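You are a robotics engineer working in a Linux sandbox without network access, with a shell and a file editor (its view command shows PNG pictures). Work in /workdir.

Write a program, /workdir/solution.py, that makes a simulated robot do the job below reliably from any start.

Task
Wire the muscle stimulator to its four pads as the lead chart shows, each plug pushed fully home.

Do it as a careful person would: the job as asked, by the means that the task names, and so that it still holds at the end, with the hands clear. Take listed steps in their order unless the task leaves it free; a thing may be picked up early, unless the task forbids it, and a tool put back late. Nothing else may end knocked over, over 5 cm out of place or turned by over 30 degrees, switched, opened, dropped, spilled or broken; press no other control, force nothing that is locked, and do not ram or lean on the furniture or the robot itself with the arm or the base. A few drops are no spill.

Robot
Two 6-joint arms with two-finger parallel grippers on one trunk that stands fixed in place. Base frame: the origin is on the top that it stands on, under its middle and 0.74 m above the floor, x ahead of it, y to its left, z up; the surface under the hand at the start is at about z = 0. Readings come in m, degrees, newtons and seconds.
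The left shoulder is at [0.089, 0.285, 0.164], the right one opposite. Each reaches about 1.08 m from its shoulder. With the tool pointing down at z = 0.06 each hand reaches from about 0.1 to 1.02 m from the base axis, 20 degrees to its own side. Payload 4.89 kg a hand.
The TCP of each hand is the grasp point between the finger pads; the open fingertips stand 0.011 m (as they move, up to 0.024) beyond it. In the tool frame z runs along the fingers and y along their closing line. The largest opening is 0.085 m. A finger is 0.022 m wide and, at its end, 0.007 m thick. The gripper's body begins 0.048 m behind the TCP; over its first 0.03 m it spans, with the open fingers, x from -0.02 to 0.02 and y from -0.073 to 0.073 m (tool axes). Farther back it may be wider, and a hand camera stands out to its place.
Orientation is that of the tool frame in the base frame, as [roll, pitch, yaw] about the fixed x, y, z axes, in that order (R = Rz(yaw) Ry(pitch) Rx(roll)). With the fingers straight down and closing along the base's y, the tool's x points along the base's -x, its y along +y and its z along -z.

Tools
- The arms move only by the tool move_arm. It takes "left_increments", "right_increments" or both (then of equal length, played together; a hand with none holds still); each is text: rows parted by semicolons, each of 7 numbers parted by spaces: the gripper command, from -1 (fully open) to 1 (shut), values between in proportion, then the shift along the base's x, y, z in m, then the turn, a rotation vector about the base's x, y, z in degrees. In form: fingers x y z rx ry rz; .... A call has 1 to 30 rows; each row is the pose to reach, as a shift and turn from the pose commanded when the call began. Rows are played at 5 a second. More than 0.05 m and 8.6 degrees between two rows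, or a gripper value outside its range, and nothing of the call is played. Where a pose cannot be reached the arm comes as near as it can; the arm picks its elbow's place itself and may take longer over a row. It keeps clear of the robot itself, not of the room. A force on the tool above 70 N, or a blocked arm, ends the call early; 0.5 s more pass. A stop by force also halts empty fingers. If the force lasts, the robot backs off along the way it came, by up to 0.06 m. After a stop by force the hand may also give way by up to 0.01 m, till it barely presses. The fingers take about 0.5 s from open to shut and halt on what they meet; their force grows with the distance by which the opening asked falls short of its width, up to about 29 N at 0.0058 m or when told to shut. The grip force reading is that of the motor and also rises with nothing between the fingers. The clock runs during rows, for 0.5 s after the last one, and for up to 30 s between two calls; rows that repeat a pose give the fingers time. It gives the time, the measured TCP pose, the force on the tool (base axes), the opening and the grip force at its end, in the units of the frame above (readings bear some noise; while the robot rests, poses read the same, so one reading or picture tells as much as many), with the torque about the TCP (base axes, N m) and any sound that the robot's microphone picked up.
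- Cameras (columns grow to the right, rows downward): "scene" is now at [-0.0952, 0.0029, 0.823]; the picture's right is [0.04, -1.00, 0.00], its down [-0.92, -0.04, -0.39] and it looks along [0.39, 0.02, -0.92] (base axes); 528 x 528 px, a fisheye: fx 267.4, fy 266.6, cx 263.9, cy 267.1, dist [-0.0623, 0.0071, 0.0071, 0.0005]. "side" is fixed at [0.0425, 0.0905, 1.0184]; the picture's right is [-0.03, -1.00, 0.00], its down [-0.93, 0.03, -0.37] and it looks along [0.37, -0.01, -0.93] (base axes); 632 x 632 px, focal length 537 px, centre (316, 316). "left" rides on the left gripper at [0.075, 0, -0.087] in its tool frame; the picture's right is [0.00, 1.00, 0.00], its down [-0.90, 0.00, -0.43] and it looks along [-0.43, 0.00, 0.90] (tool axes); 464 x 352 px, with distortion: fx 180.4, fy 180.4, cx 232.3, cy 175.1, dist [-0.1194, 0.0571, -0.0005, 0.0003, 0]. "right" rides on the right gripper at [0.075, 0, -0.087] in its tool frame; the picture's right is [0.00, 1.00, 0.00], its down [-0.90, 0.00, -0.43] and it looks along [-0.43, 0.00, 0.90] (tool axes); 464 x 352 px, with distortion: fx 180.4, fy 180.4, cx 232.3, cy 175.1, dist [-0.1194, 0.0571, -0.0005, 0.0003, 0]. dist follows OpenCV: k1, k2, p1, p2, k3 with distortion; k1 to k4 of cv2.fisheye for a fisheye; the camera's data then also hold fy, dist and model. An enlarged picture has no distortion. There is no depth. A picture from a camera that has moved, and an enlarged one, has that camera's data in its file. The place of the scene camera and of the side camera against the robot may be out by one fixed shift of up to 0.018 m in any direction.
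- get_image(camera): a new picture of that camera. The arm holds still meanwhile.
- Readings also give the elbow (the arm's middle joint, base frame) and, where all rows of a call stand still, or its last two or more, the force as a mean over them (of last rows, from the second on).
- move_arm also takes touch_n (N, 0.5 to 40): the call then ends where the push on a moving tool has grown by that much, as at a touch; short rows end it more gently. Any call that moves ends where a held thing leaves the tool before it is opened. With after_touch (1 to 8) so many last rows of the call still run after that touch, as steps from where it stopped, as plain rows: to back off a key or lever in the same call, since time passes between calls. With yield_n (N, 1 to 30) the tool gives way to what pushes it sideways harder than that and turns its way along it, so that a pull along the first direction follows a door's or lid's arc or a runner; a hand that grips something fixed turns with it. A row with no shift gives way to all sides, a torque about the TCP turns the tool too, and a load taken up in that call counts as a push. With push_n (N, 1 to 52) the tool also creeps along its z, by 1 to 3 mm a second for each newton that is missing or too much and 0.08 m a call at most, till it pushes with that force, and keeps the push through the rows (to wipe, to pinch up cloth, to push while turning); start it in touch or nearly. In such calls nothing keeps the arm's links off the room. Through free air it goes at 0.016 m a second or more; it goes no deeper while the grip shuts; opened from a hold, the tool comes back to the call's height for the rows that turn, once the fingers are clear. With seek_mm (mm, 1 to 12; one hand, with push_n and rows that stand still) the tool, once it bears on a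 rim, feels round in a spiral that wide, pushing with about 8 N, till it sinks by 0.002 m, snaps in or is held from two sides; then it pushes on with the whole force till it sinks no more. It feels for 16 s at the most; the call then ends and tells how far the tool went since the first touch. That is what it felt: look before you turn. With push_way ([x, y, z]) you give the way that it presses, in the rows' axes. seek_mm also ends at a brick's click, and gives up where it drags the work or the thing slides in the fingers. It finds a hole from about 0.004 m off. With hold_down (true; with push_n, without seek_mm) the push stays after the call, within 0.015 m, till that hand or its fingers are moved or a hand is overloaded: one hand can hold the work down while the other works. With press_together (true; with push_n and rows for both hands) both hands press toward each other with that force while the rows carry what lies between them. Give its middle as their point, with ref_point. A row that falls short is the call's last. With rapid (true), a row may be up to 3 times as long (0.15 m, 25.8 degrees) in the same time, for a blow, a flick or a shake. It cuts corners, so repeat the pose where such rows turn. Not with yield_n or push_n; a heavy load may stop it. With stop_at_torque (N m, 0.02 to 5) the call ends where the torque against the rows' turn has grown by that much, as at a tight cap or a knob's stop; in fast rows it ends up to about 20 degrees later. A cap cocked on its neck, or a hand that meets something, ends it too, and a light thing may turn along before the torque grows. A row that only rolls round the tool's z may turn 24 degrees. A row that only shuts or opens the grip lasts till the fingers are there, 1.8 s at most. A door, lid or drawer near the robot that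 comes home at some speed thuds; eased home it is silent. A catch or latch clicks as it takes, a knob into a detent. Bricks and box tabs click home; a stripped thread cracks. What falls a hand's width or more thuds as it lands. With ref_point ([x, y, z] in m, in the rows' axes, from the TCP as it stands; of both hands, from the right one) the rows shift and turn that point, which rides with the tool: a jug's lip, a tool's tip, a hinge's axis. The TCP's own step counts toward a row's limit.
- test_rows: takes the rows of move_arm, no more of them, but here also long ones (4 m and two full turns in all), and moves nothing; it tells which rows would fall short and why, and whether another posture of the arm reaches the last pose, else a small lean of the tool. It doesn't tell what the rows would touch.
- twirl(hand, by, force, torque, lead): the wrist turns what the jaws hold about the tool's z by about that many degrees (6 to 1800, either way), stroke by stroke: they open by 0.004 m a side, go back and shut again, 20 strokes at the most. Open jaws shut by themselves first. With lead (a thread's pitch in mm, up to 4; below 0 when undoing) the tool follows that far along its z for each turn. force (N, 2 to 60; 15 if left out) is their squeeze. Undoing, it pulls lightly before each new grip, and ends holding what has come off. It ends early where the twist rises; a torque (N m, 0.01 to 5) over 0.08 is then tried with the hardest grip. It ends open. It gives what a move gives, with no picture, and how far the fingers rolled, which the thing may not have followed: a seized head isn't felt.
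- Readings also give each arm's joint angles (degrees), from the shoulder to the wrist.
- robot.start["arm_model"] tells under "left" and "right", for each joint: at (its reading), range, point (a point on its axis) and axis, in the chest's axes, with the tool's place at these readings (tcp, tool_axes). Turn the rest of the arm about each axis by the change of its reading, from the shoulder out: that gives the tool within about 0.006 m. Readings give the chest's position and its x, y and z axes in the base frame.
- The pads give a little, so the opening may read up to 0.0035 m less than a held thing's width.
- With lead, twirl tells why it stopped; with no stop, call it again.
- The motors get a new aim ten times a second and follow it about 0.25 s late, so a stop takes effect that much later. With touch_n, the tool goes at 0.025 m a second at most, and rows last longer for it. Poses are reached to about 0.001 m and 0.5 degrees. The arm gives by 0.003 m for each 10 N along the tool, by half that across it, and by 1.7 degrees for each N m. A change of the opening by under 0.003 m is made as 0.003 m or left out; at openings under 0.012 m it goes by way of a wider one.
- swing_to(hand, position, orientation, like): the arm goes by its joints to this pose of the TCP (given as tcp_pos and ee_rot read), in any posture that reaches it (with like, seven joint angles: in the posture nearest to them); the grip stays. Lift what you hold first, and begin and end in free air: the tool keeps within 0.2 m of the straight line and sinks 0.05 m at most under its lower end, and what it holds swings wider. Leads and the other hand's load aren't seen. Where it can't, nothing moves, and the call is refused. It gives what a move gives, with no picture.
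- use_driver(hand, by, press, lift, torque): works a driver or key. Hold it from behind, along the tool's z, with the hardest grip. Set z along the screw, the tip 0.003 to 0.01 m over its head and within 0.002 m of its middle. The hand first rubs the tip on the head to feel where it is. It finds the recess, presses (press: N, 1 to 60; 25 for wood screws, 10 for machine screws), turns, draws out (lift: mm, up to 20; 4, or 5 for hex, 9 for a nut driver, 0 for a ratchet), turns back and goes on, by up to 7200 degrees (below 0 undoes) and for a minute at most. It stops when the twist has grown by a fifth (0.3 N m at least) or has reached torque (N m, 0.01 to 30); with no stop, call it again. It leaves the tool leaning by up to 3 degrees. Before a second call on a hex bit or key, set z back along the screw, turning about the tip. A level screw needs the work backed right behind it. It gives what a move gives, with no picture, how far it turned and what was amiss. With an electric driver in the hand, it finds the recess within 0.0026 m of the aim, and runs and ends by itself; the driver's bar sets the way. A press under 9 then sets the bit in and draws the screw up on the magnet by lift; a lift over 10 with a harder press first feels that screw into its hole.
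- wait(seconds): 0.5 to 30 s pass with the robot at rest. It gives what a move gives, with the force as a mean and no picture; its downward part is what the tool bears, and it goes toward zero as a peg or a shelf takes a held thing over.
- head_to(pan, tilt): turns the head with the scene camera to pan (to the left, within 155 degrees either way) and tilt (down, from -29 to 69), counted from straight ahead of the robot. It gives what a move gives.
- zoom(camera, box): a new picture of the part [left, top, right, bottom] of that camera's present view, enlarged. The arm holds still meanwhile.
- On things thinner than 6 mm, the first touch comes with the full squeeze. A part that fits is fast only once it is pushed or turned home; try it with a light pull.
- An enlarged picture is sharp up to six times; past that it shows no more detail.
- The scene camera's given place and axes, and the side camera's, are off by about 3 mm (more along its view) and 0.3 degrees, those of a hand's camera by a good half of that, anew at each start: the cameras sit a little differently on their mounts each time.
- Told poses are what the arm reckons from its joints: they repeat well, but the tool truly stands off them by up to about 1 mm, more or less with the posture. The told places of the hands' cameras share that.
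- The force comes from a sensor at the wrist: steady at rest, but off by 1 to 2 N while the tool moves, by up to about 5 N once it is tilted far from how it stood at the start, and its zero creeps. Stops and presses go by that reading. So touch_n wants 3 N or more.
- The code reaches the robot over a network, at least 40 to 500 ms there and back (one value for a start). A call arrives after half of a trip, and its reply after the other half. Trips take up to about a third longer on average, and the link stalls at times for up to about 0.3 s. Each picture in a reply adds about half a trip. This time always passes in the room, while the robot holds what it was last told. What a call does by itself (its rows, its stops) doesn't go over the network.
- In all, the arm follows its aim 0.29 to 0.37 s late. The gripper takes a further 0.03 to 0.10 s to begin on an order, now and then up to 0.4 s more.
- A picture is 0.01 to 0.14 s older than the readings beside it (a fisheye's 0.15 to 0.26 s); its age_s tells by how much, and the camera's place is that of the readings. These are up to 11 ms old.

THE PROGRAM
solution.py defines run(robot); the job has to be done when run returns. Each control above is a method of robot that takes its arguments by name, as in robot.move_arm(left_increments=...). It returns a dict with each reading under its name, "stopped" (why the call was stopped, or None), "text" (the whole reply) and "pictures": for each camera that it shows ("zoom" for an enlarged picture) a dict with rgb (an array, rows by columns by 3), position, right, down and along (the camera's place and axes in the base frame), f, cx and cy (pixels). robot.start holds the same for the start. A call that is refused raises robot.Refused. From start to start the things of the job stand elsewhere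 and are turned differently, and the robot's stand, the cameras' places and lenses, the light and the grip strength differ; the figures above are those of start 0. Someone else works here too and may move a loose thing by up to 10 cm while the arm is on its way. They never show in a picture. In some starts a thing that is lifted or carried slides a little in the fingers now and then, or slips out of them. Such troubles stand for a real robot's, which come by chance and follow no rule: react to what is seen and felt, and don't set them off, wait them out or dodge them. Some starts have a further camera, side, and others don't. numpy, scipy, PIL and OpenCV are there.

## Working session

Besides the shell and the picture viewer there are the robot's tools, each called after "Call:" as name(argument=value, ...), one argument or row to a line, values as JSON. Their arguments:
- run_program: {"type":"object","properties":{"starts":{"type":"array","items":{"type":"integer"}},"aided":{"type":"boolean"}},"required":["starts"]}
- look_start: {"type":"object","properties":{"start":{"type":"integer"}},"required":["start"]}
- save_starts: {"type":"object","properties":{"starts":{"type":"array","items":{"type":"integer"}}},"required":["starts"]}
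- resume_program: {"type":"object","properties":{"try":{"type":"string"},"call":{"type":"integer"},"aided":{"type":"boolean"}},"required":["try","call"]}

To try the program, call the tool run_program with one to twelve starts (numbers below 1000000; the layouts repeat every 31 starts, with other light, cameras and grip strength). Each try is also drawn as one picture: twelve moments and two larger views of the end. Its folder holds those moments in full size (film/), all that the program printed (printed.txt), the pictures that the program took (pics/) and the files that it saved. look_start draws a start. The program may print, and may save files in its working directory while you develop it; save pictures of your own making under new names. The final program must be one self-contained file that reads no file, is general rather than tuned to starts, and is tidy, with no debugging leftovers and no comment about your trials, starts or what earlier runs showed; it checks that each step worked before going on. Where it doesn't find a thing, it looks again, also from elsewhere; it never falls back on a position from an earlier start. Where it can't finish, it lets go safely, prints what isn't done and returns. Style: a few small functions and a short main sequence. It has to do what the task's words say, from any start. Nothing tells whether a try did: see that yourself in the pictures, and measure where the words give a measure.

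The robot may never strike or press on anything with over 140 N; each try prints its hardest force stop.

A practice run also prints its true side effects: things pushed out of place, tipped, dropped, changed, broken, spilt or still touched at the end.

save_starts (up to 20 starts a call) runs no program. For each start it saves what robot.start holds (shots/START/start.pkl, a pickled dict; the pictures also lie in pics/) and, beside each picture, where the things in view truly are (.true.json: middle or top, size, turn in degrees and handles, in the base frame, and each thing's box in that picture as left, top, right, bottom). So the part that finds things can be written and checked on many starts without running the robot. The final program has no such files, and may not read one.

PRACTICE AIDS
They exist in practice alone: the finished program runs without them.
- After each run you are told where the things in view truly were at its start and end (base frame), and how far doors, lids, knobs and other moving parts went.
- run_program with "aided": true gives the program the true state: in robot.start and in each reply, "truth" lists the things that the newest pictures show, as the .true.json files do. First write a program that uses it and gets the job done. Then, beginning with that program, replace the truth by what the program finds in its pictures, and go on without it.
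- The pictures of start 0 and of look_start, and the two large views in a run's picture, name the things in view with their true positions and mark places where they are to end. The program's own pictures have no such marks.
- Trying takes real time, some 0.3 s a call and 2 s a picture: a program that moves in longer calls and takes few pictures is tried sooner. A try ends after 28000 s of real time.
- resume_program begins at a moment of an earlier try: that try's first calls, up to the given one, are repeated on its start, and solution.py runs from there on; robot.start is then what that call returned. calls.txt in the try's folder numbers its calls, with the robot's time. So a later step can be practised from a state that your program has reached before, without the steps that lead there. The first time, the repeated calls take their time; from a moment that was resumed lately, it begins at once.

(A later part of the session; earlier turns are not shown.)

```bash
cd /workdir && ls && wc -l src/* && cat build.sh && cat src/p0_head.py src/p2_arm.py
```

```text
__pycache__
br.py
build.sh
cal.py
cal2.py
devlib.py
devtail.py
ed.py
fitc.py
fz.py
held.py
lg.sh
meas.py
mm.py
mont.py
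pics
pl.py
plan.py
pm.py
pm2.py
rect.py
runs
seat.py
seat2.py
seg.py
shots
sl.py
solution.py
src
src_021
src_022
start0
sw.py
sw2.py
t1.py
t2.py
t3.py
t4.py
t5.py
t6.py
t7.py
t8.py
tab.py
tv.py
tv1.py
v
vz.py
zz.py
   82 src/p0_head.py
  358 src/p1_vision.py
  171 src/p2_arm.py
  294 src/p3_scene.py
  360 src/p4_plugs.py
  257 src/p5_cords.py
  113 src/p6_main.py
 1635 total
#!/bin/bash
# build.sh [final | trialfile]
cd /workdir
if [ "$1" = final ]; then cat src/p[0-8]*.py | grep -v DEBUG | cat -s > /dev/null; python strip.py; else cat src/p[0-8]*.py $1 devtail.py > solution.py; fi
python -m py_compile solution.py
"""Wire the muscle stimulator to its four pads as the lead chart shows.

The head camera surveys the table and reads the chart. The right hand seats each lead's plugs,
first in the pad, then in the output, aiming with its own camera. A lead that it cannot take
where it lies is carried by its cord to a free place first. Lengths are in m, angles in degrees.
"""
from contextlib import suppress
from dataclasses import dataclass, field
from itertools import product, takewhile

import cv2
import numpy as np
from scipy import ndimage
from scipy.optimize import least_squares, linear_sum_assignment
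from scipy.spatial import cKDTree
from scipy.spatial.distance import cdist
from scipy.spatial.transform import Rotation

X, Y, UP = np.eye(3)

HUES = {'red': -30, 'blue': 113, 'yellow': -80, 'green': -163}
CHROMA = {'red': 0.8, 'blue': 0.75, 'yellow': 0.9, 'green': 0.47}
GLYPHS = {'A': '01110 01110 01010 01010 11011 11111 11011', 'B': '11110 11011 11011 11110 11011 11011 11111',
          'C': '01110 11011 11010 11000 11000 11011 01110', 'D': '11110 11011 11011 11011 11011 11011 11110'}

PIN, BODY, PLUG_RADIUS, FILLET, CORD = 0.014, 0.0282, 0.006, 0.001, 0.5
SLEEVE, SLEEVE_RADII = 0.01, (0.004, 0.0028)
BOARD, BOARD_TOP = (-0.075, 0.075, -0.11, 0.11), 0.008
DISC_RADIUS, DISC_TOP, HOLE_RADIUS = 0.0289, 0.01, 0.0023
PADS = np.array([[u, v, 0.028] for u in (0.037, -0.037) for v in (0.045, -0.045)])
CASE, CASE_TOP = (-0.055, 0.055, -0.1, 0.1), 0.074
LABEL, DISPLAY = (-0.02, 0.0435, -0.0878, 0.0878), (-0.0136, 0.0152, -0.0002, 0.08)
SOCKETS = np.array([[-0.055, v, 0.036] for v in (0.066, 0.022, -0.022, -0.066)])
HOME = 0.002
THINGS = {'pad': 'pad board', 'output': 'muscle stimulator'}
SHAPES = {'pad': (BOARD, BOARD_TOP), 'output': (CASE, CASE_TOP)}


class Trouble(Exception):
    """A step did not work."""


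# ---------------------------------------------------------------- geometry

def unit(v):
    return v / np.linalg.norm(v, axis=-1, keepdims=True)


def turn(axis, degrees):
    return Rotation.from_rotvec(np.asarray(axis) * degrees, degrees=True).as_matrix()


def angle_of(R):
    return np.degrees(np.arccos(np.clip((np.trace(R) - 1) / 2, -1, 1)))


def heading(degrees):
    return turn(UP, degrees)[:, 0]


def tilted(pose):
    return turn(UP, pose[3]) @ turn([*pose[4:], 0, 0, 0][:3], 1)


def placed(pose, points):
    """Base-frame places of points of a thing whose pose is (x, y, z, yaw), or that with roll and pitch."""
    return np.asarray(points) @ tilted(pose).T + pose[:3]


def grid(low, high, step):
    """Points (x, y) of a rectangle, x along the rows."""
    return np.stack(np.meshgrid(*(np.arange(a, b + step / 2, step) for a, b in zip(low, high)), indexing='ij'), -1)


def at_height(xy, z):
    return np.concatenate([xy, np.full(np.shape(xy)[:-1] + (1,), z)], -1)


def inside(u, v, box):
    return (u > box[0]) & (u < box[1]) & (v > box[2]) & (v < box[3])


# ---------------------------------------------------------------- the arms

SHOULDER, UPPER_ARM, FOREARM, SIDESTEP, WRIST, TOOL = np.array([0.06, -0.42, 0.164]), 0.425, 0.392, 0.134, 0.1, 0.242
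MIRROR = {'right': np.array([1, 1, 1]), 'left': np.array([1, -1, 1])}
LIMITS = np.array([[-160, 160], [-85, 100], [12, 158], [-58, 265], [15, 165], [-168, 168]])
OTHER = {'right': 'left', 'left': 'right'}
ARMS_APART = 0.03
PARK = np.array([80, -15, 45, 30, 90, 0])
FINGERTIP, PAD_HALF = 0.0235, 0.011
LENS_PLACE, LENS_AXES = np.array([0.075, 0, -0.087]), np.array([[0, -0.9, -0.43], [1, 0, 0], [0, -0.43, 0.9]])
# Balls (x, y, z, radius) that cover the nearly shut hand and its camera, in the tool frame.
HAND_BALLS = np.array([(x, side * y, z, r) for side in (1, -1) for x, y, z, r in (
    (0.006, 0.017, 0.018, 0.005), (-0.006, 0.017, 0.018, 0.005), (0, 0.014, 0.005, 0.01), (0, 0.019, -0.01, 0.012),
    (0, 0.03, -0.03, 0.016), (0, 0.038, -0.05, 0.018), (0, 0.048, -0.07, 0.019))] + [
    (0.081, 0, -0.1, 0.026), (0.05, 0, -0.125, 0.02), (0, 0, -0.1, 0.04), (0, 0, -0.14, 0.04), (0, 0, -0.19, 0.042)])
FINGER_BALLS = HAND_BALLS[:, 2] > 0


def ball_chain(start, end, radius, count):
    return np.c_[np.linspace(start, end, count), np.full(count, radius)]


POST_BALLS = np.vstack([ball_chain([0, 0, 0.02], [-0.1, 0, 0.8], 0.03, 20), [[0.035, 0, 0.085, 0.03]]])


def forward(hand, q):
    """The TCP pose at these joint angles, and balls covering the arm's outer links and its base."""
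    pan, lift, elbow, pitch, swing, roll = np.radians(q)
    out, side = np.array([np.cos(pan), np.sin(pan), 0]), np.array([-np.sin(pan), np.cos(pan), 0])
    joint = SHOULDER + UPPER_ARM * (np.sin(lift) * out + np.cos(lift) * UP)
    wrist = joint + FOREARM * (np.sin(lift + elbow) * out + np.cos(lift + elbow) * UP)
    slope = lift + elbow - pitch
    ahead, below = np.cos(slope) * out - np.sin(slope) * UP, -np.sin(slope) * out - np.cos(slope) * UP
    flange = wrist + SIDESTEP * side + WRIST * ahead
    z = np.sin(swing) * below + np.cos(swing) * side
    x = -np.cos(roll) * ahead - np.sin(roll) * np.cross(z, ahead)
    links = np.vstack([ball_chain(flange, flange - WRIST * ahead, 0.045, 3),
                       ball_chain(wrist + 0.07 * side, wrist - 0.013 * side, 0.045, 3),
                       ball_chain(wrist, joint, 0.045, 8), ball_chain(joint, joint + 0.147 * side, 0.058, 3),
                       ball_chain(joint + 0.138 * side, SHOULDER + 0.138 * side, 0.052, 8)[1:-1]])
    base = np.vstack([ball_chain(SHOULDER * [1, 1, 0], SHOULDER - 0.1 * UP, 0.075, 2),
                      ball_chain(SHOULDER - 0.06 * UP, SHOULDER + 0.02 * UP, 0.06, 3),
                      ball_chain(SHOULDER + 0.05 * side, SHOULDER + 0.155 * side, 0.058, 4)])
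    m = MIRROR[hand]
    R = np.c_[x * m, np.cross(z * m, x * m), z * m]
    return ((flange + TOOL * z) * m, R), links * np.r_[m, 1], base * np.r_[m, 1]


def hand_balls(pose):
    return np.c_[HAND_BALLS[:, :3] @ pose[1].T + pose[0], HAND_BALLS[:, 3]]


def arm_balls(hand, q):
    pose, links, base = forward(hand, q)
    return np.vstack([hand_balls(pose), links, base])


def gaps_between(ours, theirs):
    """For each of our balls, the gap to the nearest of theirs."""
    return (cdist(ours[:, :3], theirs[:, :3]) - theirs[:, 3]).min(1) - ours[:, 3]


def inverse(hand, pose):
    """Joint angles for a TCP pose, elbow up, or None."""
    p, x, z = (v * MIRROR[hand] for v in (pose[0], pose[1][:, 0], pose[1][:, 2]))
    flange = p - TOOL * z - SHOULDER
    if np.hypot(*flange[:2]) <= SIDESTEP:
        return None
    pan = np.arctan2(flange[1], flange[0]) - np.arcsin(SIDESTEP / np.hypot(*flange[:2]))
    out, side = np.array([np.cos(pan), np.sin(pan), 0]), np.array([-np.sin(pan), np.cos(pan), 0])
    slope = np.arctan2(-z @ out, -z[2])
    ahead = np.cos(slope) * out - np.sin(slope) * UP
    wrist = flange - SIDESTEP * side - WRIST * ahead
    cosine = (wrist @ wrist - UPPER_ARM ** 2 - FOREARM ** 2) / (2 * UPPER_ARM * FOREARM)
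    if abs(cosine) > 1:
        return None
    elbow = np.arccos(cosine)
    lift = np.arctan2(wrist @ out, wrist[2]) - np.arctan2(FOREARM * np.sin(elbow), UPPER_ARM + FOREARM * cosine)
    q = np.degrees([pan, lift, elbow, lift + elbow - slope, np.arccos(np.clip(z @ side, -1, 1)),
                    np.arctan2(-x @ np.cross(z, ahead), -x @ ahead)])
    return q if ((q > LIMITS[:, 0]) & (q < LIMITS[:, 1])).all() else None


def shifted(pose, by):
    return pose[0] + by, pose[1]


def between(a, b, share):
    turning = Rotation.from_matrix(b[1] @ a[1].T).as_rotvec(degrees=True)
    return a[0] + share * (b[0] - a[0]), turn(turning, share) @ a[1]


def rows_apart(a, b, step):
    return max(np.linalg.norm(a[0] - b[0]) / step, angle_of(a[1] @ b[1].T) / 7)


def straight(start, end, step):
    """Poses along a straight line, one for each row."""
    count = max(1, int(np.ceil(rows_apart(start, end, step))))
    return [between(start, end, k / count) for k in range(1, count + 1)]


def swung(hand, start, end, step):
    """Poses on the way from one set of joint angles to another, one for each row."""
    probe = [forward(hand, q)[0] for q in np.linspace(start, end, 13)]
    count = int(np.ceil(12.5 * max(rows_apart(a, b, step) for a, b in zip(probe, probe[1:]))))
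    return [forward(hand, q)[0] for q in np.linspace(start, end, count + 1)[1:]]


class Arm:
    """One arm, with its latest readings, balls that cover it and the pose that it was last told."""

    def __init__(self, robot, hand):
        self.robot, self.hand = robot, hand
        self.read(robot.start)
        self.told, self.opening, self.taken_at, self.bracing = self.pose, min(self.width, 0.085), None, False

    def read(self, reply):
        def value(name):
            return np.array(reply[f'{self.hand}_{name}'])
        self.pose = value('tcp_pos'), Rotation.from_euler('xyz', value('ee_rot'), degrees=True).as_matrix()
        self.q, self.width, self.force = np.delete(value('joint angles'), 2), value('width'), value('wrist_force')
        self.stopped = reply['stopped']
        self.balls = arm_balls(self.hand, self.q)

    def play(self, poses, **options):
        """Go through these poses; False if the arm was stopped or fell short."""
        for first in range(0, len(poses), 20):
            part, start = poses[first:first + 20], self.told
            rows = [[1 - self.opening / 0.0425, *(p - start[0]),
                     *Rotation.from_matrix(R @ start[1].T).as_rotvec(degrees=True)] for p, R in part]
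            text = '; '.join(' '.join(f'{number:.5f}' for number in row) for row in rows)
            try:
                self.read(self.robot.move_arm(**{f'{self.hand}_increments': text}, **options))
            except self.robot.Refused as refusal:
                raise Trouble(f'a move of the {self.hand} arm was refused: {refusal}') from refusal
            load, (p, R) = np.linalg.norm(self.force), part[-1]
            if self.stopped or np.linalg.norm(self.pose[0] - p) > 0.003 + 0.0004 * load \
                    or angle_of(self.pose[1] @ R.T) > 3 + 0.1 * load:
                self.told = self.pose
                return False
            self.told = between(part[-1], self.pose, 0.25 if load < 2.5 else 0)
        return True

    def follow(self, poses, **options):
        if not self.play(poses, **options):
            raise Trouble(f'the {self.hand} arm did not get there: {self.stopped}')

    def go(self, pose, step=0.04, **options):
        self.follow(straight(self.told, pose, step), **options)

    def grip(self, opening):
        self.opening = opening
        self.play([self.told])

    def take(self):
        self.taken_at = self.pose
        self.grip(0)

    def look(self, at=None, zoom=1.0):
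        """An undistorted picture from the hand camera: all of its view, or enlarged round a point."""
        lens, (p, R) = self.robot.start['pictures'][self.hand], self.pose
        size = np.array(lens['rgb'].shape[1::-1])
        middle = size / 2
        if at is not None:
            ray = (R.T @ (at - p) - LENS_PLACE) @ LENS_AXES
            middle = np.clip(lens['f'] * ray[:2] / ray[2] + middle, size / zoom / 2, size - size / zoom / 2)
        box = np.r_[middle - size / zoom / 2, middle + size / zoom / 2]
        return self.robot.zoom(camera=self.hand, box=np.round(box).astype(int).tolist())['pictures']['zoom']
```

```bash
cd /workdir && cat src/p1_vision.py
```

```text
# ---------------------------------------------------------------- pictures

def project(pic, points):
    """Pixels of base-frame points; the slight distortion of a hand camera is left out."""
    p = np.asarray(points) - pic['position']
    ray = np.stack([p @ pic['right'], p @ pic['down']], -1) / np.maximum(p @ pic['along'], 1e-4)[..., None]
    if pic.get('model') == 'fisheye':
        r = np.linalg.norm(ray, axis=-1, keepdims=True) + 1e-9
        ray *= np.arctan(r) * np.polyval([*pic['dist'][::-1], 1], np.arctan(r) ** 2) / r
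    return ray * pic['f'] + [pic['cx'], pic['cy']]


def sample(image, pixels):
    return cv2.remap(np.float32(image), np.float32(pixels), None, cv2.INTER_LINEAR, borderMode=cv2.BORDER_REPLICATE)


def log_colours(pic):
    """The picture in logarithms, with its exposure and colour cast taken out."""
    rgb = np.float32(pic['rgb'])
    white = np.median(rgb[rgb.sum(-1) >= np.median(rgb.sum(-1))], 0)
    return np.log((rgb / (white + 1) + 0.08) / 1.08)


def top_view(pics, points):
    """The colours that the pictures show at a grid of points; neutral where none shows them."""
    total, weights = 0, 1e-6
    for pic in pics:
        pixels = project(pic, points)
        margin = np.minimum(pixels, np.array(pic['rgb'].shape[1::-1]) - 1 - pixels).min(-1, keepdims=True)
        weight = np.clip(margin / 25, 0, 1) * (pic['f'] / 500) ** 4
        total, weights = total + weight * sample(log_colours(pic), pixels), weights + weight
    return np.float32(total / weights)


def tint(log, colour):
    """About 1 where the picture has this lead's colour, 0 where it is grey or of another colour."""
    red, green, blue = np.moveaxis(log, -1, 0)
    chroma = (red - green + 1.155j * (blue - (red + green) / 2)) * np.exp(-1j * np.radians(HUES[colour]))
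    return np.float32(np.maximum(chroma.real - 2.5 * np.maximum(abs(chroma.imag) - 0.15 * chroma.real, 0), 0)
                      / CHROMA[colour])


def disc(diameter, step):
    return cv2.getStructuringElement(cv2.MORPH_ELLIPSE, (int(diameter / step) | 1,) * 2)


def contrast(log, step):
    """Local contrast, limited so that print under glare counts as much as any."""
    grey = cv2.GaussianBlur(log[..., 0], (0, 0), 0.001 / step)
    return np.tanh((grey - cv2.GaussianBlur(grey, (0, 0), 0.004 / step)) / 0.04)


def balanced(*zones):
    """A template from (zone, weight) pairs: the weighted sum of the image's means over the zones."""
    return sum(weight * zone / zone.sum() for zone, weight in zones)


def plug_template(u, v):
    half = BODY / 2
    return balanced((inside(u, v, (-half, half, -0.005, 0.005)), 0.8),
                    (inside(u, v, (-half - 0.016, -half, -0.002, 0.002)), 0.2),
                    (inside(u, abs(v), (-half, half, 0.007, 0.011)), -0.5),
                    (inside(u, abs(v), (-half - 0.01, -half - 0.001, 0.0045, 0.008)), -0.25),
                    (inside(u, v, (half + 0.001, half + 0.009, -0.006, 0.006)), -0.5))


def cord_template(u, v):
    return balanced((inside(u, v, (-0.01, 0.01, -0.0014, 0.0014)), 1),
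                    (inside(u, abs(v), (-0.012, 0.012, 0.004, 0.009)), -2.5))


def board_template(u, v):
    r = np.hypot(abs(u) - PADS[0, 0], abs(v) - PADS[0, 1]) - DISC_RADIUS
    return balanced(((r > 0) & (r < 0.006), 0.5), ((r < 0) & (r > -0.006), -0.5))


def case_template(u, v):
    def rim(box, near, far):
        grow = np.array([-1, 1, -1, 1])
        return inside(u, v, box + far * grow) & ~inside(u, v, box + near * grow)
    return sum(balanced((rim(box, -0.004, 0), weight), (rim(box, 0, 0.004), -weight))
               for box, weight in ((CASE, 0.15), (LABEL, -0.2), (DISPLAY, 0.15)))


def match(image, step, template, reach, yaws, slant=(0, 0)):
    """For each pixel, the best score of the template over these turns, and that turn.

    A round thing looks wider from the side; slant is how far the line of sight runs for each metre that it falls.
    """
    offsets, scores = grid([-round(reach / step) * step] * 2, [round(reach / step) * step] * 2, step), []
    for yaw in yaws:
        along, across = turn(UP, yaw)[:2, :2].T
        kernel = template(offsets @ along, offsets @ across / np.hypot(1, across @ slant))
        scores.append(cv2.filter2D(np.float32(image), -1, np.float32(kernel), borderType=cv2.BORDER_CONSTANT))
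    return np.max(scores, 0), np.asarray(yaws)[np.argmax(scores, 0)]


def peaks(score, yaw, xy, least, apart):
    """Poses (x, y, 0, yaw) at the score's peaks, the best first."""
    score, found = score.copy(), []
    while score.max() > least:
        best = np.unravel_index(score.argmax(), score.shape)
        found.append(np.array([*xy[best], 0, yaw[best]]))
        score[np.linalg.norm(xy - xy[best], axis=-1) < apart] = 0
    return found


def find_flat(pics, end, low, high, yaws, least):
    """Pose of the thing that takes this end of the leads, within a rectangle, or None."""
    template, z = (board_template, BOARD_TOP) if end == 'pad' else (case_template, CASE_TOP)
    step = 0.002
    xy = grid(np.subtract(low, 0.1), np.add(high, 0.1), step)
    score, yaw = match(contrast(top_view(pics, at_height(xy, z)), step), step, template, 0.11, yaws)
    DEBUG.append((end, round(score.max(), 2)))
    return next(iter(peaks(score, yaw, xy, least, 9)), None)


def lead_mask(log, colour, step):
    """Soft mask of a colour, cut at half of its local strength so that shade and blur do not matter."""
    strength = cv2.morphologyEx(tint(log, colour), cv2.MORPH_CLOSE, disc(0.003, step))
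    nearby = cv2.dilate(strength, disc(0.009, step))
    mask = np.clip((strength / np.maximum(nearby, 0.45) - 0.35) / 0.3, 0, 1) * (nearby > 0.38)
    bulky = cv2.morphologyEx(np.uint8(strength > 0.25), cv2.MORPH_OPEN, disc(0.032, step))
    return mask * (1 - cv2.dilate(bulky, disc(0.012, step)))


def find_plugs(mask, xy, step, yaws, slant=(0, 0)):
    """Poses of the plugs that lie in a mask: the middle of the body, and the way the pin points."""
    thick = cv2.morphologyEx(mask, cv2.MORPH_OPEN, disc(0.007 * np.hypot(1, np.hypot(*slant)), step))
    score, yaw = match((mask + thick) / 2, step, plug_template, 0.033, yaws, slant)
    return peaks(score * (score == cv2.dilate(score, disc(0.02, step))), yaw, xy, 0.6, 0.01)


def find_cord(mask, xy, step, yaws, apart):
    """Poses along a cord, wherever it runs with none of its own colour close by."""
    score, yaw = match(mask, step, cord_template, 0.016, yaws)
    return peaks(score, yaw, xy, 0.4, apart)


# ---------------------------------------------------------------- reading

def read_letters(patches):
    """The letters A to D, one in each of four grey patches."""
    models = [np.float32([list(row) for row in rows.split()]) for rows in GLYPHS.values()]
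    likeness = np.zeros((4, 4))
    for row, patch in zip(likeness, patches):
        parts, _ = ndimage.label(patch < np.mean(np.percentile(patch, [8, 92])))
        sizes = np.bincount(parts.ravel(), minlength=2)[1:]
        if sizes.max():
            letter = parts == sizes.argmax() + 1
            letter = cv2.resize(np.float32(letter[ndimage.find_objects(np.uint8(letter))[0]]), (5, 7),
                                interpolation=cv2.INTER_AREA)
            row[:] = [1 - abs(letter - model).mean() for model in models]
    rows, order = linear_sum_assignment(-likeness)
    DEBUG.append(likeness.round(2))
    if np.sort(likeness[rows, order])[1] < 0.7:
        raise Trouble('the letters are not legible')
    return [list(GLYPHS)[k] for k in order]


def find_bars(pic):
    """The chart's coloured bars from the top down, each as (colour, left end, right end) in pixels."""
    log, choices = log_colours(pic), []
    for colour in HUES:
        parts, _ = ndimage.label(tint(log, colour) > 0.4)
        choices.append([])
        for part in np.flatnonzero(np.bincount(parts.ravel())[1:] > 100) + 1:
            pixels = np.argwhere(parts == part)[:, ::-1]
            middle = pixels.mean(0)
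            _, spread, (way, _) = np.linalg.svd(pixels - middle, full_matrices=False)
            if spread[1] < 0.12 * spread[0] and abs(way[0]) > 0.6:
                along = (pixels - middle) @ way * np.sign(way[0])
                choices[-1].append((colour, *(middle + way * np.sign(way[0]) * t for t in (along.min(), along.max()))))
    for bars in product(*choices):
        left, right = np.array([bar[1:] for bar in bars]).swapaxes(0, 1)
        length = np.linalg.norm(right - left, axis=1).mean()
        if np.ptp(right - left, axis=0).max() < 0.25 * length and np.ptp(left, axis=0).max() < 0.8 * length:
            return sorted(bars, key=lambda bar: bar[2][1])
    raise Trouble('the lead chart is not in view')


def chart_sheet(bars):
    """The map from (share of a bar's length, line) on the chart to pixels."""
    ends = [(side, row) for row in range(4) for side in (0, 1)]
    return cv2.findHomography(np.float32(ends), np.float32([end for bar in bars for end in bar[1:]]))[0]


def read_chart(pic):
    """(colour, pad letter) for the outputs 1 to 4."""
    bars = find_bars(pic)
    sheet = chart_sheet(bars)
    spots = np.stack(np.meshgrid(np.linspace(1.03, 1.21, 36), np.linspace(-0.5, 0.5, 48)), -1)
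    grey = log_colours(pic).max(-1)
    letters = read_letters([sample(grey, cv2.perspectiveTransform(spots + [0, row], sheet)) for row in range(4)])
    return [(bar[0], letter) for bar, letter in zip(bars, letters)]


def read_pads(pic, board):
    """The letter beside each of the board's pads."""
    spots = -grid((-0.02, -0.013), (0.02, 0.013), 0.0005)
    return read_letters([top_view([pic], placed(board, at_height(spots + [u, 2.03 * v], BOARD_TOP))).max(-1)
                         for u, v, _ in PADS])


# ---------------------------------------------------------------- fitting outlines

def fit_edges(pic, image, outline, guess, spread, reaches, least):
    """Adjust the parameters of an outline till it lies on the image's edges; also gives the share that does.

    outline(p) gives points on the edges, and for each a step toward the side where the image is higher.
    """
    p, image = np.array(guess, float), cv2.GaussianBlur(np.float32(image), (0, 0), 0.8)
    for reach in reaches:
        points, uphill = outline(p)
        pixels = project(pic, points)
        along = project(pic, points + 1e-4 * uphill[:, 1]) - pixels
        normal = unit(along[:, ::-1] * [1, -1])
        normal *= np.sign(((project(pic, points + 1e-4 * uphill[:, 0]) - pixels) * normal).sum(1))[:, None]
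        offsets = np.arange(-reach - 1, reach + 1.1, 0.25)
        profile = sample(image, pixels[:, None] + offsets[:, None] * normal[:, None])
        slope, offsets = (profile[:, 8:] - profile[:, :-8]) / 2, offsets[4:-4]
        steep = slope.max(1, keepdims=True)
        weight = np.maximum(slope - 0.6 * steep, 0) * (abs(offsets - offsets[slope.argmax(1), None]) < 3) + 1e-12
        edge = (weight * offsets).sum(1) / weight.sum(1)
        shown = ((pixels > 3) & (pixels < np.array(image.shape[::-1]) - 4)).all(1)
        used = shown & (steep[:, 0] > least) & (abs(edge) < reach - 0.5)

        def misses(q):
            return (((project(pic, outline(q)[0]) - pixels) * normal).sum(1) - edge)[used] / max(reach / 6, 0.5)

        def costs(q):
            miss = misses(q)
            return np.r_[np.sign(miss) * np.sqrt(np.log1p(miss ** 2)), (q - guess) / spread]
        p = least_squares(costs, p, x_scale=spread, xtol=1e-4, ftol=1e-4).x
    return p, (abs(misses(p)) < 2).sum() / max(shown.sum(), 40)


def ring(middle, radius, count):
    """A level circle's points, with the outward and the running direction at each."""
    out = np.array([heading(a) for a in np.linspace(0, 360, count, endpoint=False)])
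    return middle + radius * out, np.stack([out, np.cross(UP, out)], 1)


def frame_edges(box, z, sign):
    """A level rectangle's points, with the outward (or inward) and the running direction at each."""
    corners = np.array([[box[0], box[2], z], [box[1], box[2], z], [box[1], box[3], z], [box[0], box[3], z]])
    sides = [(np.linspace(a, b, 24)[2:-2], unit(b - a)) for a, b in zip(corners, np.roll(corners, -1, 0))]
    return (np.vstack([points for points, _ in sides]),
            np.vstack([np.tile([sign * np.cross(way, UP), way], (20, 1, 1)) for _, way in sides]))


def joined(parts):
    return tuple(np.concatenate(part) for part in zip(*parts))


def flat_edges(end, eye):
    """The sharp edges of the board or the stimulator seen from a point, all in its own frame."""
    if end == 'output':
        return joined([frame_edges(LABEL, CASE_TOP, 1), frame_edges(DISPLAY, CASE_TOP, -1)])
    points, steps = joined([ring([*pad[:2], DISC_TOP], DISC_RADIUS, 40) for pad in PADS])
    points[((eye - points) * steps[:, 0]).sum(1) > 0, 2] = BOARD_TOP
    return joined([(points, steps)] + [ring(pad, HOLE_RADIUS, 16) for pad in PADS])


def fit_flat(pic, end, pose):
    """Exact pose (x, y, z, yaw, roll, pitch) of the board or the stimulator in a picture."""
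    points, steps = flat_edges(end, (pic['position'] - pose[:3]) @ turn(UP, pose[3]))
    fitted, share = fit_edges(pic, np.exp(log_colours(pic)[..., 0]), lambda p: (placed(p, points), steps @ tilted(p).T),
                              np.r_[pose[:4], 0, 0], np.array([0.01, 0.01, 0.003, 5, 0.3, 0.3]), (12, 6, 3, 3), 0.01)
    DEBUG.append(('flat', round(share, 2), fitted))
    if share < 0.3:
        raise Trouble(f'the {THINGS[end]} is not where it should be')
    return fitted


def plug_axes(axis, toward):
    """Columns: the way of the pin, the side, and the way across that lies nearest to the given one."""
    side = unit(np.cross(toward, axis))
    return np.c_[axis, side, np.cross(axis, side)]


def plug_edges(eye, middle, axis, swell):
    """The outline of a plug seen from a point: the sides of its body and its sleeve, and the body's rims."""
    _, side, facing = plug_axes(axis, eye - middle).T
    profile = np.vstack([np.linspace((BODY / 2 - 0.001, PLUG_RADIUS), (0.002 - BODY / 2, PLUG_RADIUS), 16),
                         np.linspace((-BODY / 2, SLEEVE_RADII[0]), (-BODY / 2 - SLEEVE, SLEEVE_RADII[1]), 12)[5:-1]])
    along, radius, parts = profile[:, :1], profile[:, 1:], []
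    grazing = radius / ((eye - middle) @ facing)
    for hand in (side, -side):
        out = grazing * facing + np.sqrt(1 - grazing ** 2) * hand
        parts.append((middle + along * axis + (radius + swell) * out, [[-normal, axis] for normal in out]))
        for way, fillet, angles in ((axis, 0, range(26, 66, 3)), (-axis, FILLET, range(52, 74, 2))):
            half = -facing if (eye - middle) @ way > BODY / 2 else facing
            cos, sin = np.cos(np.radians(angles))[:, None], np.sin(np.radians(angles))[:, None]
            core = middle + (BODY / 2 - fillet) * way + (PLUG_RADIUS - fillet) * (cos * half + sin * hand)
            normal = unit(np.cross(cos * hand - sin * half, eye - core))
            normal *= np.sign(normal @ way)[:, None]
            parts.append((core + (fillet + swell) * normal, np.stack([-normal, cos * hand - sin * half], 1)))
    return joined(parts)


def chroma(pic, colour):
    """How much of this colour the picture has, in a measure that blur leaves edges in place in."""
    red, green, blue = np.moveaxis(np.exp(log_colours(pic)), -1, 0)
    amount = ((red - green + 1.155j * (blue - (red + green) / 2)) * np.exp(-1j * np.radians(HUES[colour]))).real
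    return amount / np.percentile(amount, 98)


def fit_plug(pic, colour, middle, axis, spread):
    """Exact middle and axis of a plug; spread is how far it may be off: along, aside, in depth, pitch and heading."""
    axes = plug_axes(axis, pic['position'] - middle)

    def pose(p):
        return middle + axes @ p[:3], turn(axes[:, 1:] @ p[3:5], 1) @ axis
    fitted, share = fit_edges(pic, chroma(pic, colour), lambda p: plug_edges(pic['position'], *pose(p), p[5]),
                              np.zeros(6), np.r_[spread, 0.0001], (24, 10, 4, 3), 0.02)
    DEBUG.append(('plug', round(float(share), 2), fitted * [1e3, 1e3, 1e3, 1, 1, 1e3]))
    if share < 0.35:
        raise Trouble(f'the {colour} plug is not where it should be')
    return pose(fitted)


def seat_gap(pic, colour, hole, way):
    """How far the plug in a hole stands out from home, or None if no plug of this colour is seen there."""
    _, side, facing = plug_axes(way, pic['position'] - hole).T
    step, flank = 0.00025, 0.0046
    out = np.arange(-0.03, 0.07, step)
    lines = hole - out[:, None] * way + np.array([[-flank], [flank]])[..., None] * side
    log = sample(log_colours(pic), project(pic, lines))
    hidden = np.clip(np.max([tint(log, other) for other in HUES if other != colour], 0) / 0.3 - 0.5, 0, 1)
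    seen = 1.02 - ndimage.maximum_filter1d(hidden, 9)
    flanks, seen = (np.clip(tint(log, colour) / 0.6, 0, 1) * seen).sum(0), seen.sum(0)
    slant = abs((pic['position'] - hole) @ way / ((pic['position'] - hole) @ facing))
    half, gaps = BODY / 2 + slant * np.sqrt(PLUG_RADIUS ** 2 - flank ** 2), np.arange(-0.003, PIN, step)
    beyond = abs(out - BODY / 2 - gaps[:, None]) - half
    zones = (beyond < 0, 0.5), (abs(beyond + 0.002) < 0.002, 0.5), (abs(beyond - 0.002) < 0.002, -1)
    scores = sum(weight * (zone @ flanks) / (zone @ seen) for zone, weight in zones)
    DEBUG.append(('seat', colour, round(float(scores.max()), 2), round(float(gaps[scores.argmax()] * 1e3), 1), round(float(scores[gaps < 0.0012].max()), 2)))
    return gaps[np.argmax(scores + 0.13 * (gaps < HOME - 0.0007))] if scores.max() > 0.33 else None


def finger_middle(pic, pose, opening):
    """Where along the tool's y the picture shows the middle between the two pads."""
    step, reach = 0.00005, 0.005
    y, z = np.meshgrid(np.arange(-1, 1 + 1e-6, step / (opening / 2 + 0.009 + reach)) * (opening / 2 + 0.009 + reach),
                       np.linspace(-0.008, 0.018, 27))
    faces = sample(log_colours(pic).mean(-1), project(pic, pose[0] + np.dstack([0 * y + PAD_HALF, y, z]) @ pose[1].T))
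    edges = np.sqrt(abs(ndimage.gaussian_filter1d(faces.mean(0), 3, order=1)))
    edges -= ndimage.gaussian_filter1d(edges, 20)
    shifts = np.arange(-round(reach / step), round(reach / step) + 1)
    pad = np.arange(round((opening / 2 - 0.0003) / step), round((opening / 2 + 0.0085) / step))
    middles = len(edges) // 2 + shifts[:, None]
    return shifts[(edges[middles + pad] * edges[middles - pad]).sum(1).argmax()] * step


DEBUG = []
```

```bash
cd /workdir && cat src/p3_scene.py
```

```text
# ---------------------------------------------------------------- the scene

@dataclass
class Lead:
    """A line of the chart. Each end ('pad', 'output') that was put in is noted with how it was held, and its gap."""
    colour: str
    output: int
    letter: str
    pad: int
    seated: dict = field(default_factory=dict)
    gaps: dict = field(default_factory=dict)
    setbacks: list = field(default_factory=list)
    snags: int = 0
    moved: bool = False

    def undone(self):
        return [end for end in THINGS if self.gaps.get(end, PIN) > HOME]


@dataclass
class Scene:
    """What the head camera shows. Marks are the points of the table that have a lead's colour."""
    eye: np.ndarray
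    arms: dict
    leads: list
    poses: dict
    first: 'Scene' = None
    wall: float = 9.0
    clutter: np.ndarray = None
    marks: dict = field(default_factory=dict)
    cords: dict = field(default_factory=dict)
    plugs: dict = field(default_factory=dict)
    obstacles: list = field(default_factory=list)
    braces: dict = field(default_factory=dict)

    def hole(self, lead, end):
        """Where this end of the lead belongs, and the way that it goes in."""
        pose = self.poses[end]
        if end == 'pad':
            return placed(pose, PADS[lead.pad]), -UP
        return placed(pose, SOCKETS[lead.output]), heading(pose[3])

    def seated_body(self, lead, end, length):
        hole, way = self.hole(lead, end)
        return hole - np.linspace(0.004, length, 8)[:, None] * way

    def shadow(self, points):
        """The points of the table that these points hide from the head camera."""
        return (self.eye + (points - self.eye) * self.eye[2] / (self.eye[2] - points[..., 2:]))[..., :2]

    def cover(self, end):
        """The points of the table that the board or the stimulator stands on or hides."""
        box, top = SHAPES[end]
        return self.shadow(np.vstack([footprint(self.poses[end], box, z) for z in np.linspace(0, top, 5)]))

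    def map_obstacles(self):
        """List what stands on the table, each as the points that it covers and its height."""
        board, case = self.poses['pad'], self.poses['output']
        found = [(self.clutter, 0.2), (footprint(case, CASE), CASE_TOP), (footprint(board, BOARD), BOARD_TOP),
                 (np.vstack([ring(pad, 0.012, 12)[0] for pad in placed(board, PADS)]), PADS[0, 2])]
        for lead in self.leads:
            for end in lead.seated:
                body = self.seated_body(lead, end, 0.045)
                found.append((np.vstack([ring(point, PLUG_RADIUS, 6)[0] for point in body]), body[-1, 2] + PLUG_RADIUS))
        self.obstacles = [(cKDTree(points[:, :2]), top) for points, top in found if len(points)]
        self.braces = {}


def footprint(pose, box, z=0):
    return placed(pose, at_height(grid(box[::2], box[1::2], 0.005), z).reshape(-1, 3))


def distance_to(xy, points, most=1.0):
    """How far each of the places xy lies from the nearest of the points, on the table."""
    if not len(points):
        return np.full(np.shape(xy)[:-1], most)
    tree = cKDTree(np.asarray(points)[:, :2])
    return np.minimum(tree.query(np.asarray(xy)[..., :2], distance_upper_bound=most)[0], most)


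def near(xy, points, distance):
    return distance_to(xy, points, distance) < distance


class Head:
    """The camera on the robot's head."""

    def __init__(self, robot):
        self.robot, self.lens, self.chart, self.first = robot, None, None, None

    def aim(self, pan):
        self.robot.head_to(pan=pan, tilt=67)
        self.lens = self.robot.get_image(camera='scene')['pictures']['scene']

    def look(self, points):
        """An undistorted picture that takes in these points."""
        pixels = project(self.lens, points)
        middle, half = (pixels.min(0) + pixels.max(0)) / 2, np.ptp(pixels, axis=0).max() / 2
        box = np.clip([middle - half, middle + half], 0, self.lens['rgb'].shape[1::-1]).ravel()
        return self.robot.zoom(camera='scene', box=np.round(box).astype(int).tolist())['pictures']['zoom']

    def look_over(self, xs, ys):
        return self.look([[x, y, 0] for x in np.linspace(*xs, 3) for y in np.linspace(*ys, 3)])

    def behind_chart(self, xy):
        """Which places on the table the chart hides."""
        sheet = np.linalg.inv(chart_sheet(find_bars(self.chart)))
        spots = cv2.perspectiveTransform(project(self.chart, at_height(xy, 0)), sheet)
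        return inside(spots[..., 0], spots[..., 1], (-0.3, 1.3, -2.5, 3.6))


def find_wall(view, xy):
    """The y of the dark crease at the foot of a wall to the left, if there is one."""
    profile = np.median(view[xy[:, 0, 0] > 0.25].mean(-1), 0)
    dip = (ndimage.gaussian_filter1d(profile, 12) - ndimage.gaussian_filter1d(profile, 2)) * (xy[0, :, 1] > 0.5)
    return xy[0, dip.argmax(), 1] if dip.max() > 0.1 else 9.0


def large_parts(mask, gap, area, step):
    """The parts of a mask, joined over this gap, that cover at least this area."""
    parts, _ = ndimage.label(cv2.dilate(np.uint8(mask), disc(gap, step)))
    return (np.bincount(parts.ravel(), mask.ravel())[parts] * step ** 2 > area) & (parts > 0)


def long_parts(mask, gap, length, step):
    """The parts of a mask, joined over this gap, that reach over at least this length."""
    parts, _ = ndimage.label(cv2.dilate(np.uint8(mask), disc(gap, step)))
    spans = [np.hypot(*(np.array(parts[box].shape) * step - gap)) for box in ndimage.find_objects(parts)]
    return np.array([0, *spans])[parts] > length


def find_clutter(view, step, known):
    """Mask of whatever else stands on the table, with all that it hides."""
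    edges = (ndimage.gaussian_gradient_magnitude(view.mean(-1), 0.002 / step) > 15 * step) & ~known
    edges &= large_parts(edges, 0.012, 0.0006, step)
    border = int(0.05 / step)
    closed = cv2.morphologyEx(np.pad(np.uint8(edges), border), cv2.MORPH_CLOSE, disc(0.06, step))
    closed[-border:] = closed[:, :border] = 1
    filled = ndimage.binary_fill_holes(closed)[border:-border, border:-border]
    return filled & large_parts(filled, step, 0.003, step)


def find_flats(pics):
    """Poses of the board, which takes the leads' pad ends, and of the stimulator."""
    yaws = range(-45, 46, 3)
    poses = {'pad': find_flat(pics, 'pad', (0.1, -0.3), (0.55, 0.6), yaws, 0.45),
             'output': find_flat(pics, 'output', (0.2, -0.1), (0.5, 0.7), yaws, 0.35)}
    if any(pose is None for pose in poses.values()):
        raise Trouble('the pad board or the stimulator is not in view')
    return poses


def find_leads(scene, masks, xy, step):
    """Note the marks, the cord and the loose plugs of each lead."""
    for colour, mask in masks.items():
        mask = mask * long_parts(mask > 0.5, 0.009, 0.044, step)
        scene.marks[colour], scene.cords[colour], scene.plugs[colour] = xy[mask > 0.5], [], []
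        lead = next(lead for lead in scene.leads if lead.colour == colour)
        if len(scene.marks[colour]):
            crop = ndimage.find_objects(cv2.dilate(np.uint8(mask > 0.5), disc(0.02, step)))[0]
            seated = [spot for end in lead.seated for spot in scene.shadow(scene.seated_body(lead, end, 0.05))]
            cord = find_cord(mask[crop], xy[crop], step, range(0, 180, 10), 0.015)
            slant = (scene.marks[colour].mean(0) - scene.eye[:2]) / scene.eye[2]
            plugs = find_plugs(mask[crop], xy[crop], step, range(0, 360, 10), slant)
            scene.cords[colour] = [spot for spot in cord if not near(spot, seated, 0.05) and not near(spot, plugs, 0.03)]
            scene.plugs[colour] = [plug for plug in plugs if not near(plug, seated, 0.02)][:2 - len(lead.seated)]


def check_seats(head, scene, end):
    """Measure how deep the plugs at this end sit; those that are gone count as loose again."""
    pose, box = scene.poses[end], BOARD if end == 'pad' else (-0.12, 0.06, -0.11, 0.11)
    pic = head.look(footprint(pose, box, 0.04))
    scene.poses[end] = fit_flat(pic, end, pose)
    for lead in scene.leads:
        if end in lead.seated:
            lead.gaps[end] = seat_gap(pic, lead.colour, *scene.hole(lead, end))
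            if lead.gaps[end] is None:
                del lead.gaps[end], lead.seated[end]
    scene.poses[end] = pose


def survey(head, arms, leads):
    """Find everything on the table; both arms have to be parked."""
    pics = [head.look_over((0.02, 0.66), (y - 0.24, y + 0.24)) for y in (-0.24, 0.22, 0.7)]
    scene, step = Scene(pics[0]['position'], arms, leads, find_flats(pics)), 0.0015
    for end in THINGS:
        if any(end in lead.seated for lead in leads):
            check_seats(head, scene, end)
    xy = grid((0.0, -0.5), (0.66, 1.0), step)
    view = top_view(pics, at_height(xy, 0.004))
    scene.wall = find_wall(view, xy)
    bases = near(xy, scene.shadow(np.vstack([forward(hand, PARK)[2][:, :3] for hand in MIRROR])), 0.11)
    post = near(xy, scene.shadow(POST_BALLS[[0, 1, 2, -1], :3]), 0.07)
    label = near(xy, scene.shadow(footprint(scene.poses['output'], LABEL, CASE_TOP)), 0.008)
    things = near(xy, np.vstack([scene.cover(end) for end in THINGS]), 0.025)
    masks = {colour: lead_mask(view, colour, step) * ~label for colour in HUES}
    masks['blue'] *= ~near(xy, scene.shadow(np.vstack([forward(hand, PARK)[2][3:, :3] for hand in MIRROR])), 0.085)
    coloured = cv2.dilate(np.uint8(sum(masks.values()) > 0.5), disc(0.022, step)) > 0
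    clutter = head.behind_chart(xy) | find_clutter(
        view, step, bases | post | things | coloured | (xy[..., 1] > scene.wall - 0.03))
    scene.clutter = xy[::4, ::4][clutter[::4, ::4]]
    scene.first = head.first = head.first or scene
    scene.clutter = np.unique(np.vstack([scene.clutter, scene.first.clutter]), axis=0)
    find_leads(scene, {colour: mask * ~clutter * (xy[..., 1] < scene.wall + 0.01) for colour, mask in masks.items()},
               xy, step)
    scene.map_obstacles()
    return scene


def look_at_chart(head):
    """An enlarged picture of the lead chart."""
    for y in (0.15, -0.1, 0.4, -0.35):
        wide = head.look_over((0.45, 0.9), (y - 0.28, y + 0.28))
        with suppress(Trouble):
            corners = np.float32([[[-0.4, -2.5], [1.4, -2.5], [-0.4, 4], [1.4, 4]]])
            pixels = cv2.perspectiveTransform(corners, chart_sheet(find_bars(wide)))[0] - [wide['cx'], wide['cy']]
            return head.look(wide['position'] + wide['along'] * wide['f'] + pixels @ [wide['right'], wide['down']])
    raise Trouble('the lead chart is not in view')


def read_wiring(head):
    """The leads as the chart lists them, each with its output and its pad."""
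    head.chart = look_at_chart(head)
    board = find_flats([head.look_over((0.02, 0.66), (y - 0.24, y + 0.24)) for y in (-0.1, 0.35)])['pad']
    letters = read_pads(head.look(footprint(board, 1.15 * np.array(BOARD))), board)
    return [Lead(colour, output, letter, letters.index(letter))
            for output, (colour, letter) in enumerate(read_chart(head.chart))]


# ---------------------------------------------------------------- keeping clear

def clearance(scene, hand, pose, alone=False):
    """The least gap, at this pose, between the arm and the scene, itself and (unless alone) the other arm."""
    q = inverse(hand, pose)
    if q is None:
        return -1
    (_, links, base), tool = forward(hand, q), hand_balls(pose)
    balls = np.vstack([tool, links])
    gaps = [scene.wall - 0.005 - (balls[:, 1] + balls[:, 3]).max(),
            np.subtract(*np.vstack([tool[~FINGER_BALLS], links])[:, 2:].T).min() + 0.01,
            gaps_between(balls[:len(tool) + 6], base).min() - 0.036, gaps_between(tool, links[8:]).min() - 0.03,
            gaps_between(balls, POST_BALLS).min()]
    for tree, top in scene.obstacles:
        gaps.append((np.hypot(tree.query(balls[:, :2])[0], np.maximum(balls[:, 2] - top, 0)) - balls[:, 3]).min())
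    if not alone:
        gaps.append(gaps_between(np.vstack([balls, base]), scene.arms[OTHER[hand]].balls).min() - ARMS_APART)
    return min(gaps)


def room(scene, hand, *poses):
    return min(clearance(scene, hand, pose) for pose in poses)


def best_of(options, gap_of, enough=0.015, least=0.002):
    """Of (cost, option) pairs, the option with the most room for its cost; None if none has room."""
    best, score = None, -np.inf
    for cost, option in sorted(options, key=lambda pair: pair[0]):
        if enough - cost <= score:
            break
        gap = min(gap_of(option), enough)
        if gap > least and gap - cost > score:
            best, score = option, gap - cost
    return best


def travel(arm, scene, goal, via=(), step=0.045, least=-0.005):
    """Swing the arm to a pose, raising it or swinging it out on the way as far as it takes to pass everything."""
    stops = [inverse(arm.hand, pose) for pose in (arm.told, *via, goal)]
    stops[0] = arm.q if stops[0] is None else stops[0]
    if any(q is None for q in stops):
        raise Trouble(f'that is out of the {arm.hand} arm\'s reach')

    def path(detours):
        first, last = (q - [out, rise, 0, rise / 2, 0, 0] for q, (out, rise) in zip((stops[0], stops[-1]), detours))
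        corners = [stops[0], first, *stops[1:-1], last, stops[-1]]
        return [pose for a, b in zip(corners, corners[1:]) for pose in swung(arm.hand, a, b, step)] or [goal]

    def gap(detours):
        least_gap, floor = 1, min(arm.told[0][2], goal[0][2]) - 0.04
        for pose in path(detours):
            if least_gap > least and min(np.linalg.norm(pose[0] - end[0]) for end in (arm.told, goal)) > 0.03:
                least_gap = min(least_gap, clearance(scene, arm.hand, pose), pose[0][2] - floor)
        return least_gap
    options = product([(0, 0), (0, 10), (0, 20), (0, 35), (15, 5), (30, 15)], repeat=2)
    detours = best_of([(np.sum(detours) / 4000, detours) for detours in options], gap, 0.025, least)
    if detours is None:
        raise Trouble(f'the {arm.hand} arm has no clear way there')
    arm.follow(path(detours))


def park(arm, scene):
    travel(arm, scene, forward(arm.hand, PARK)[0], least=-9)
```

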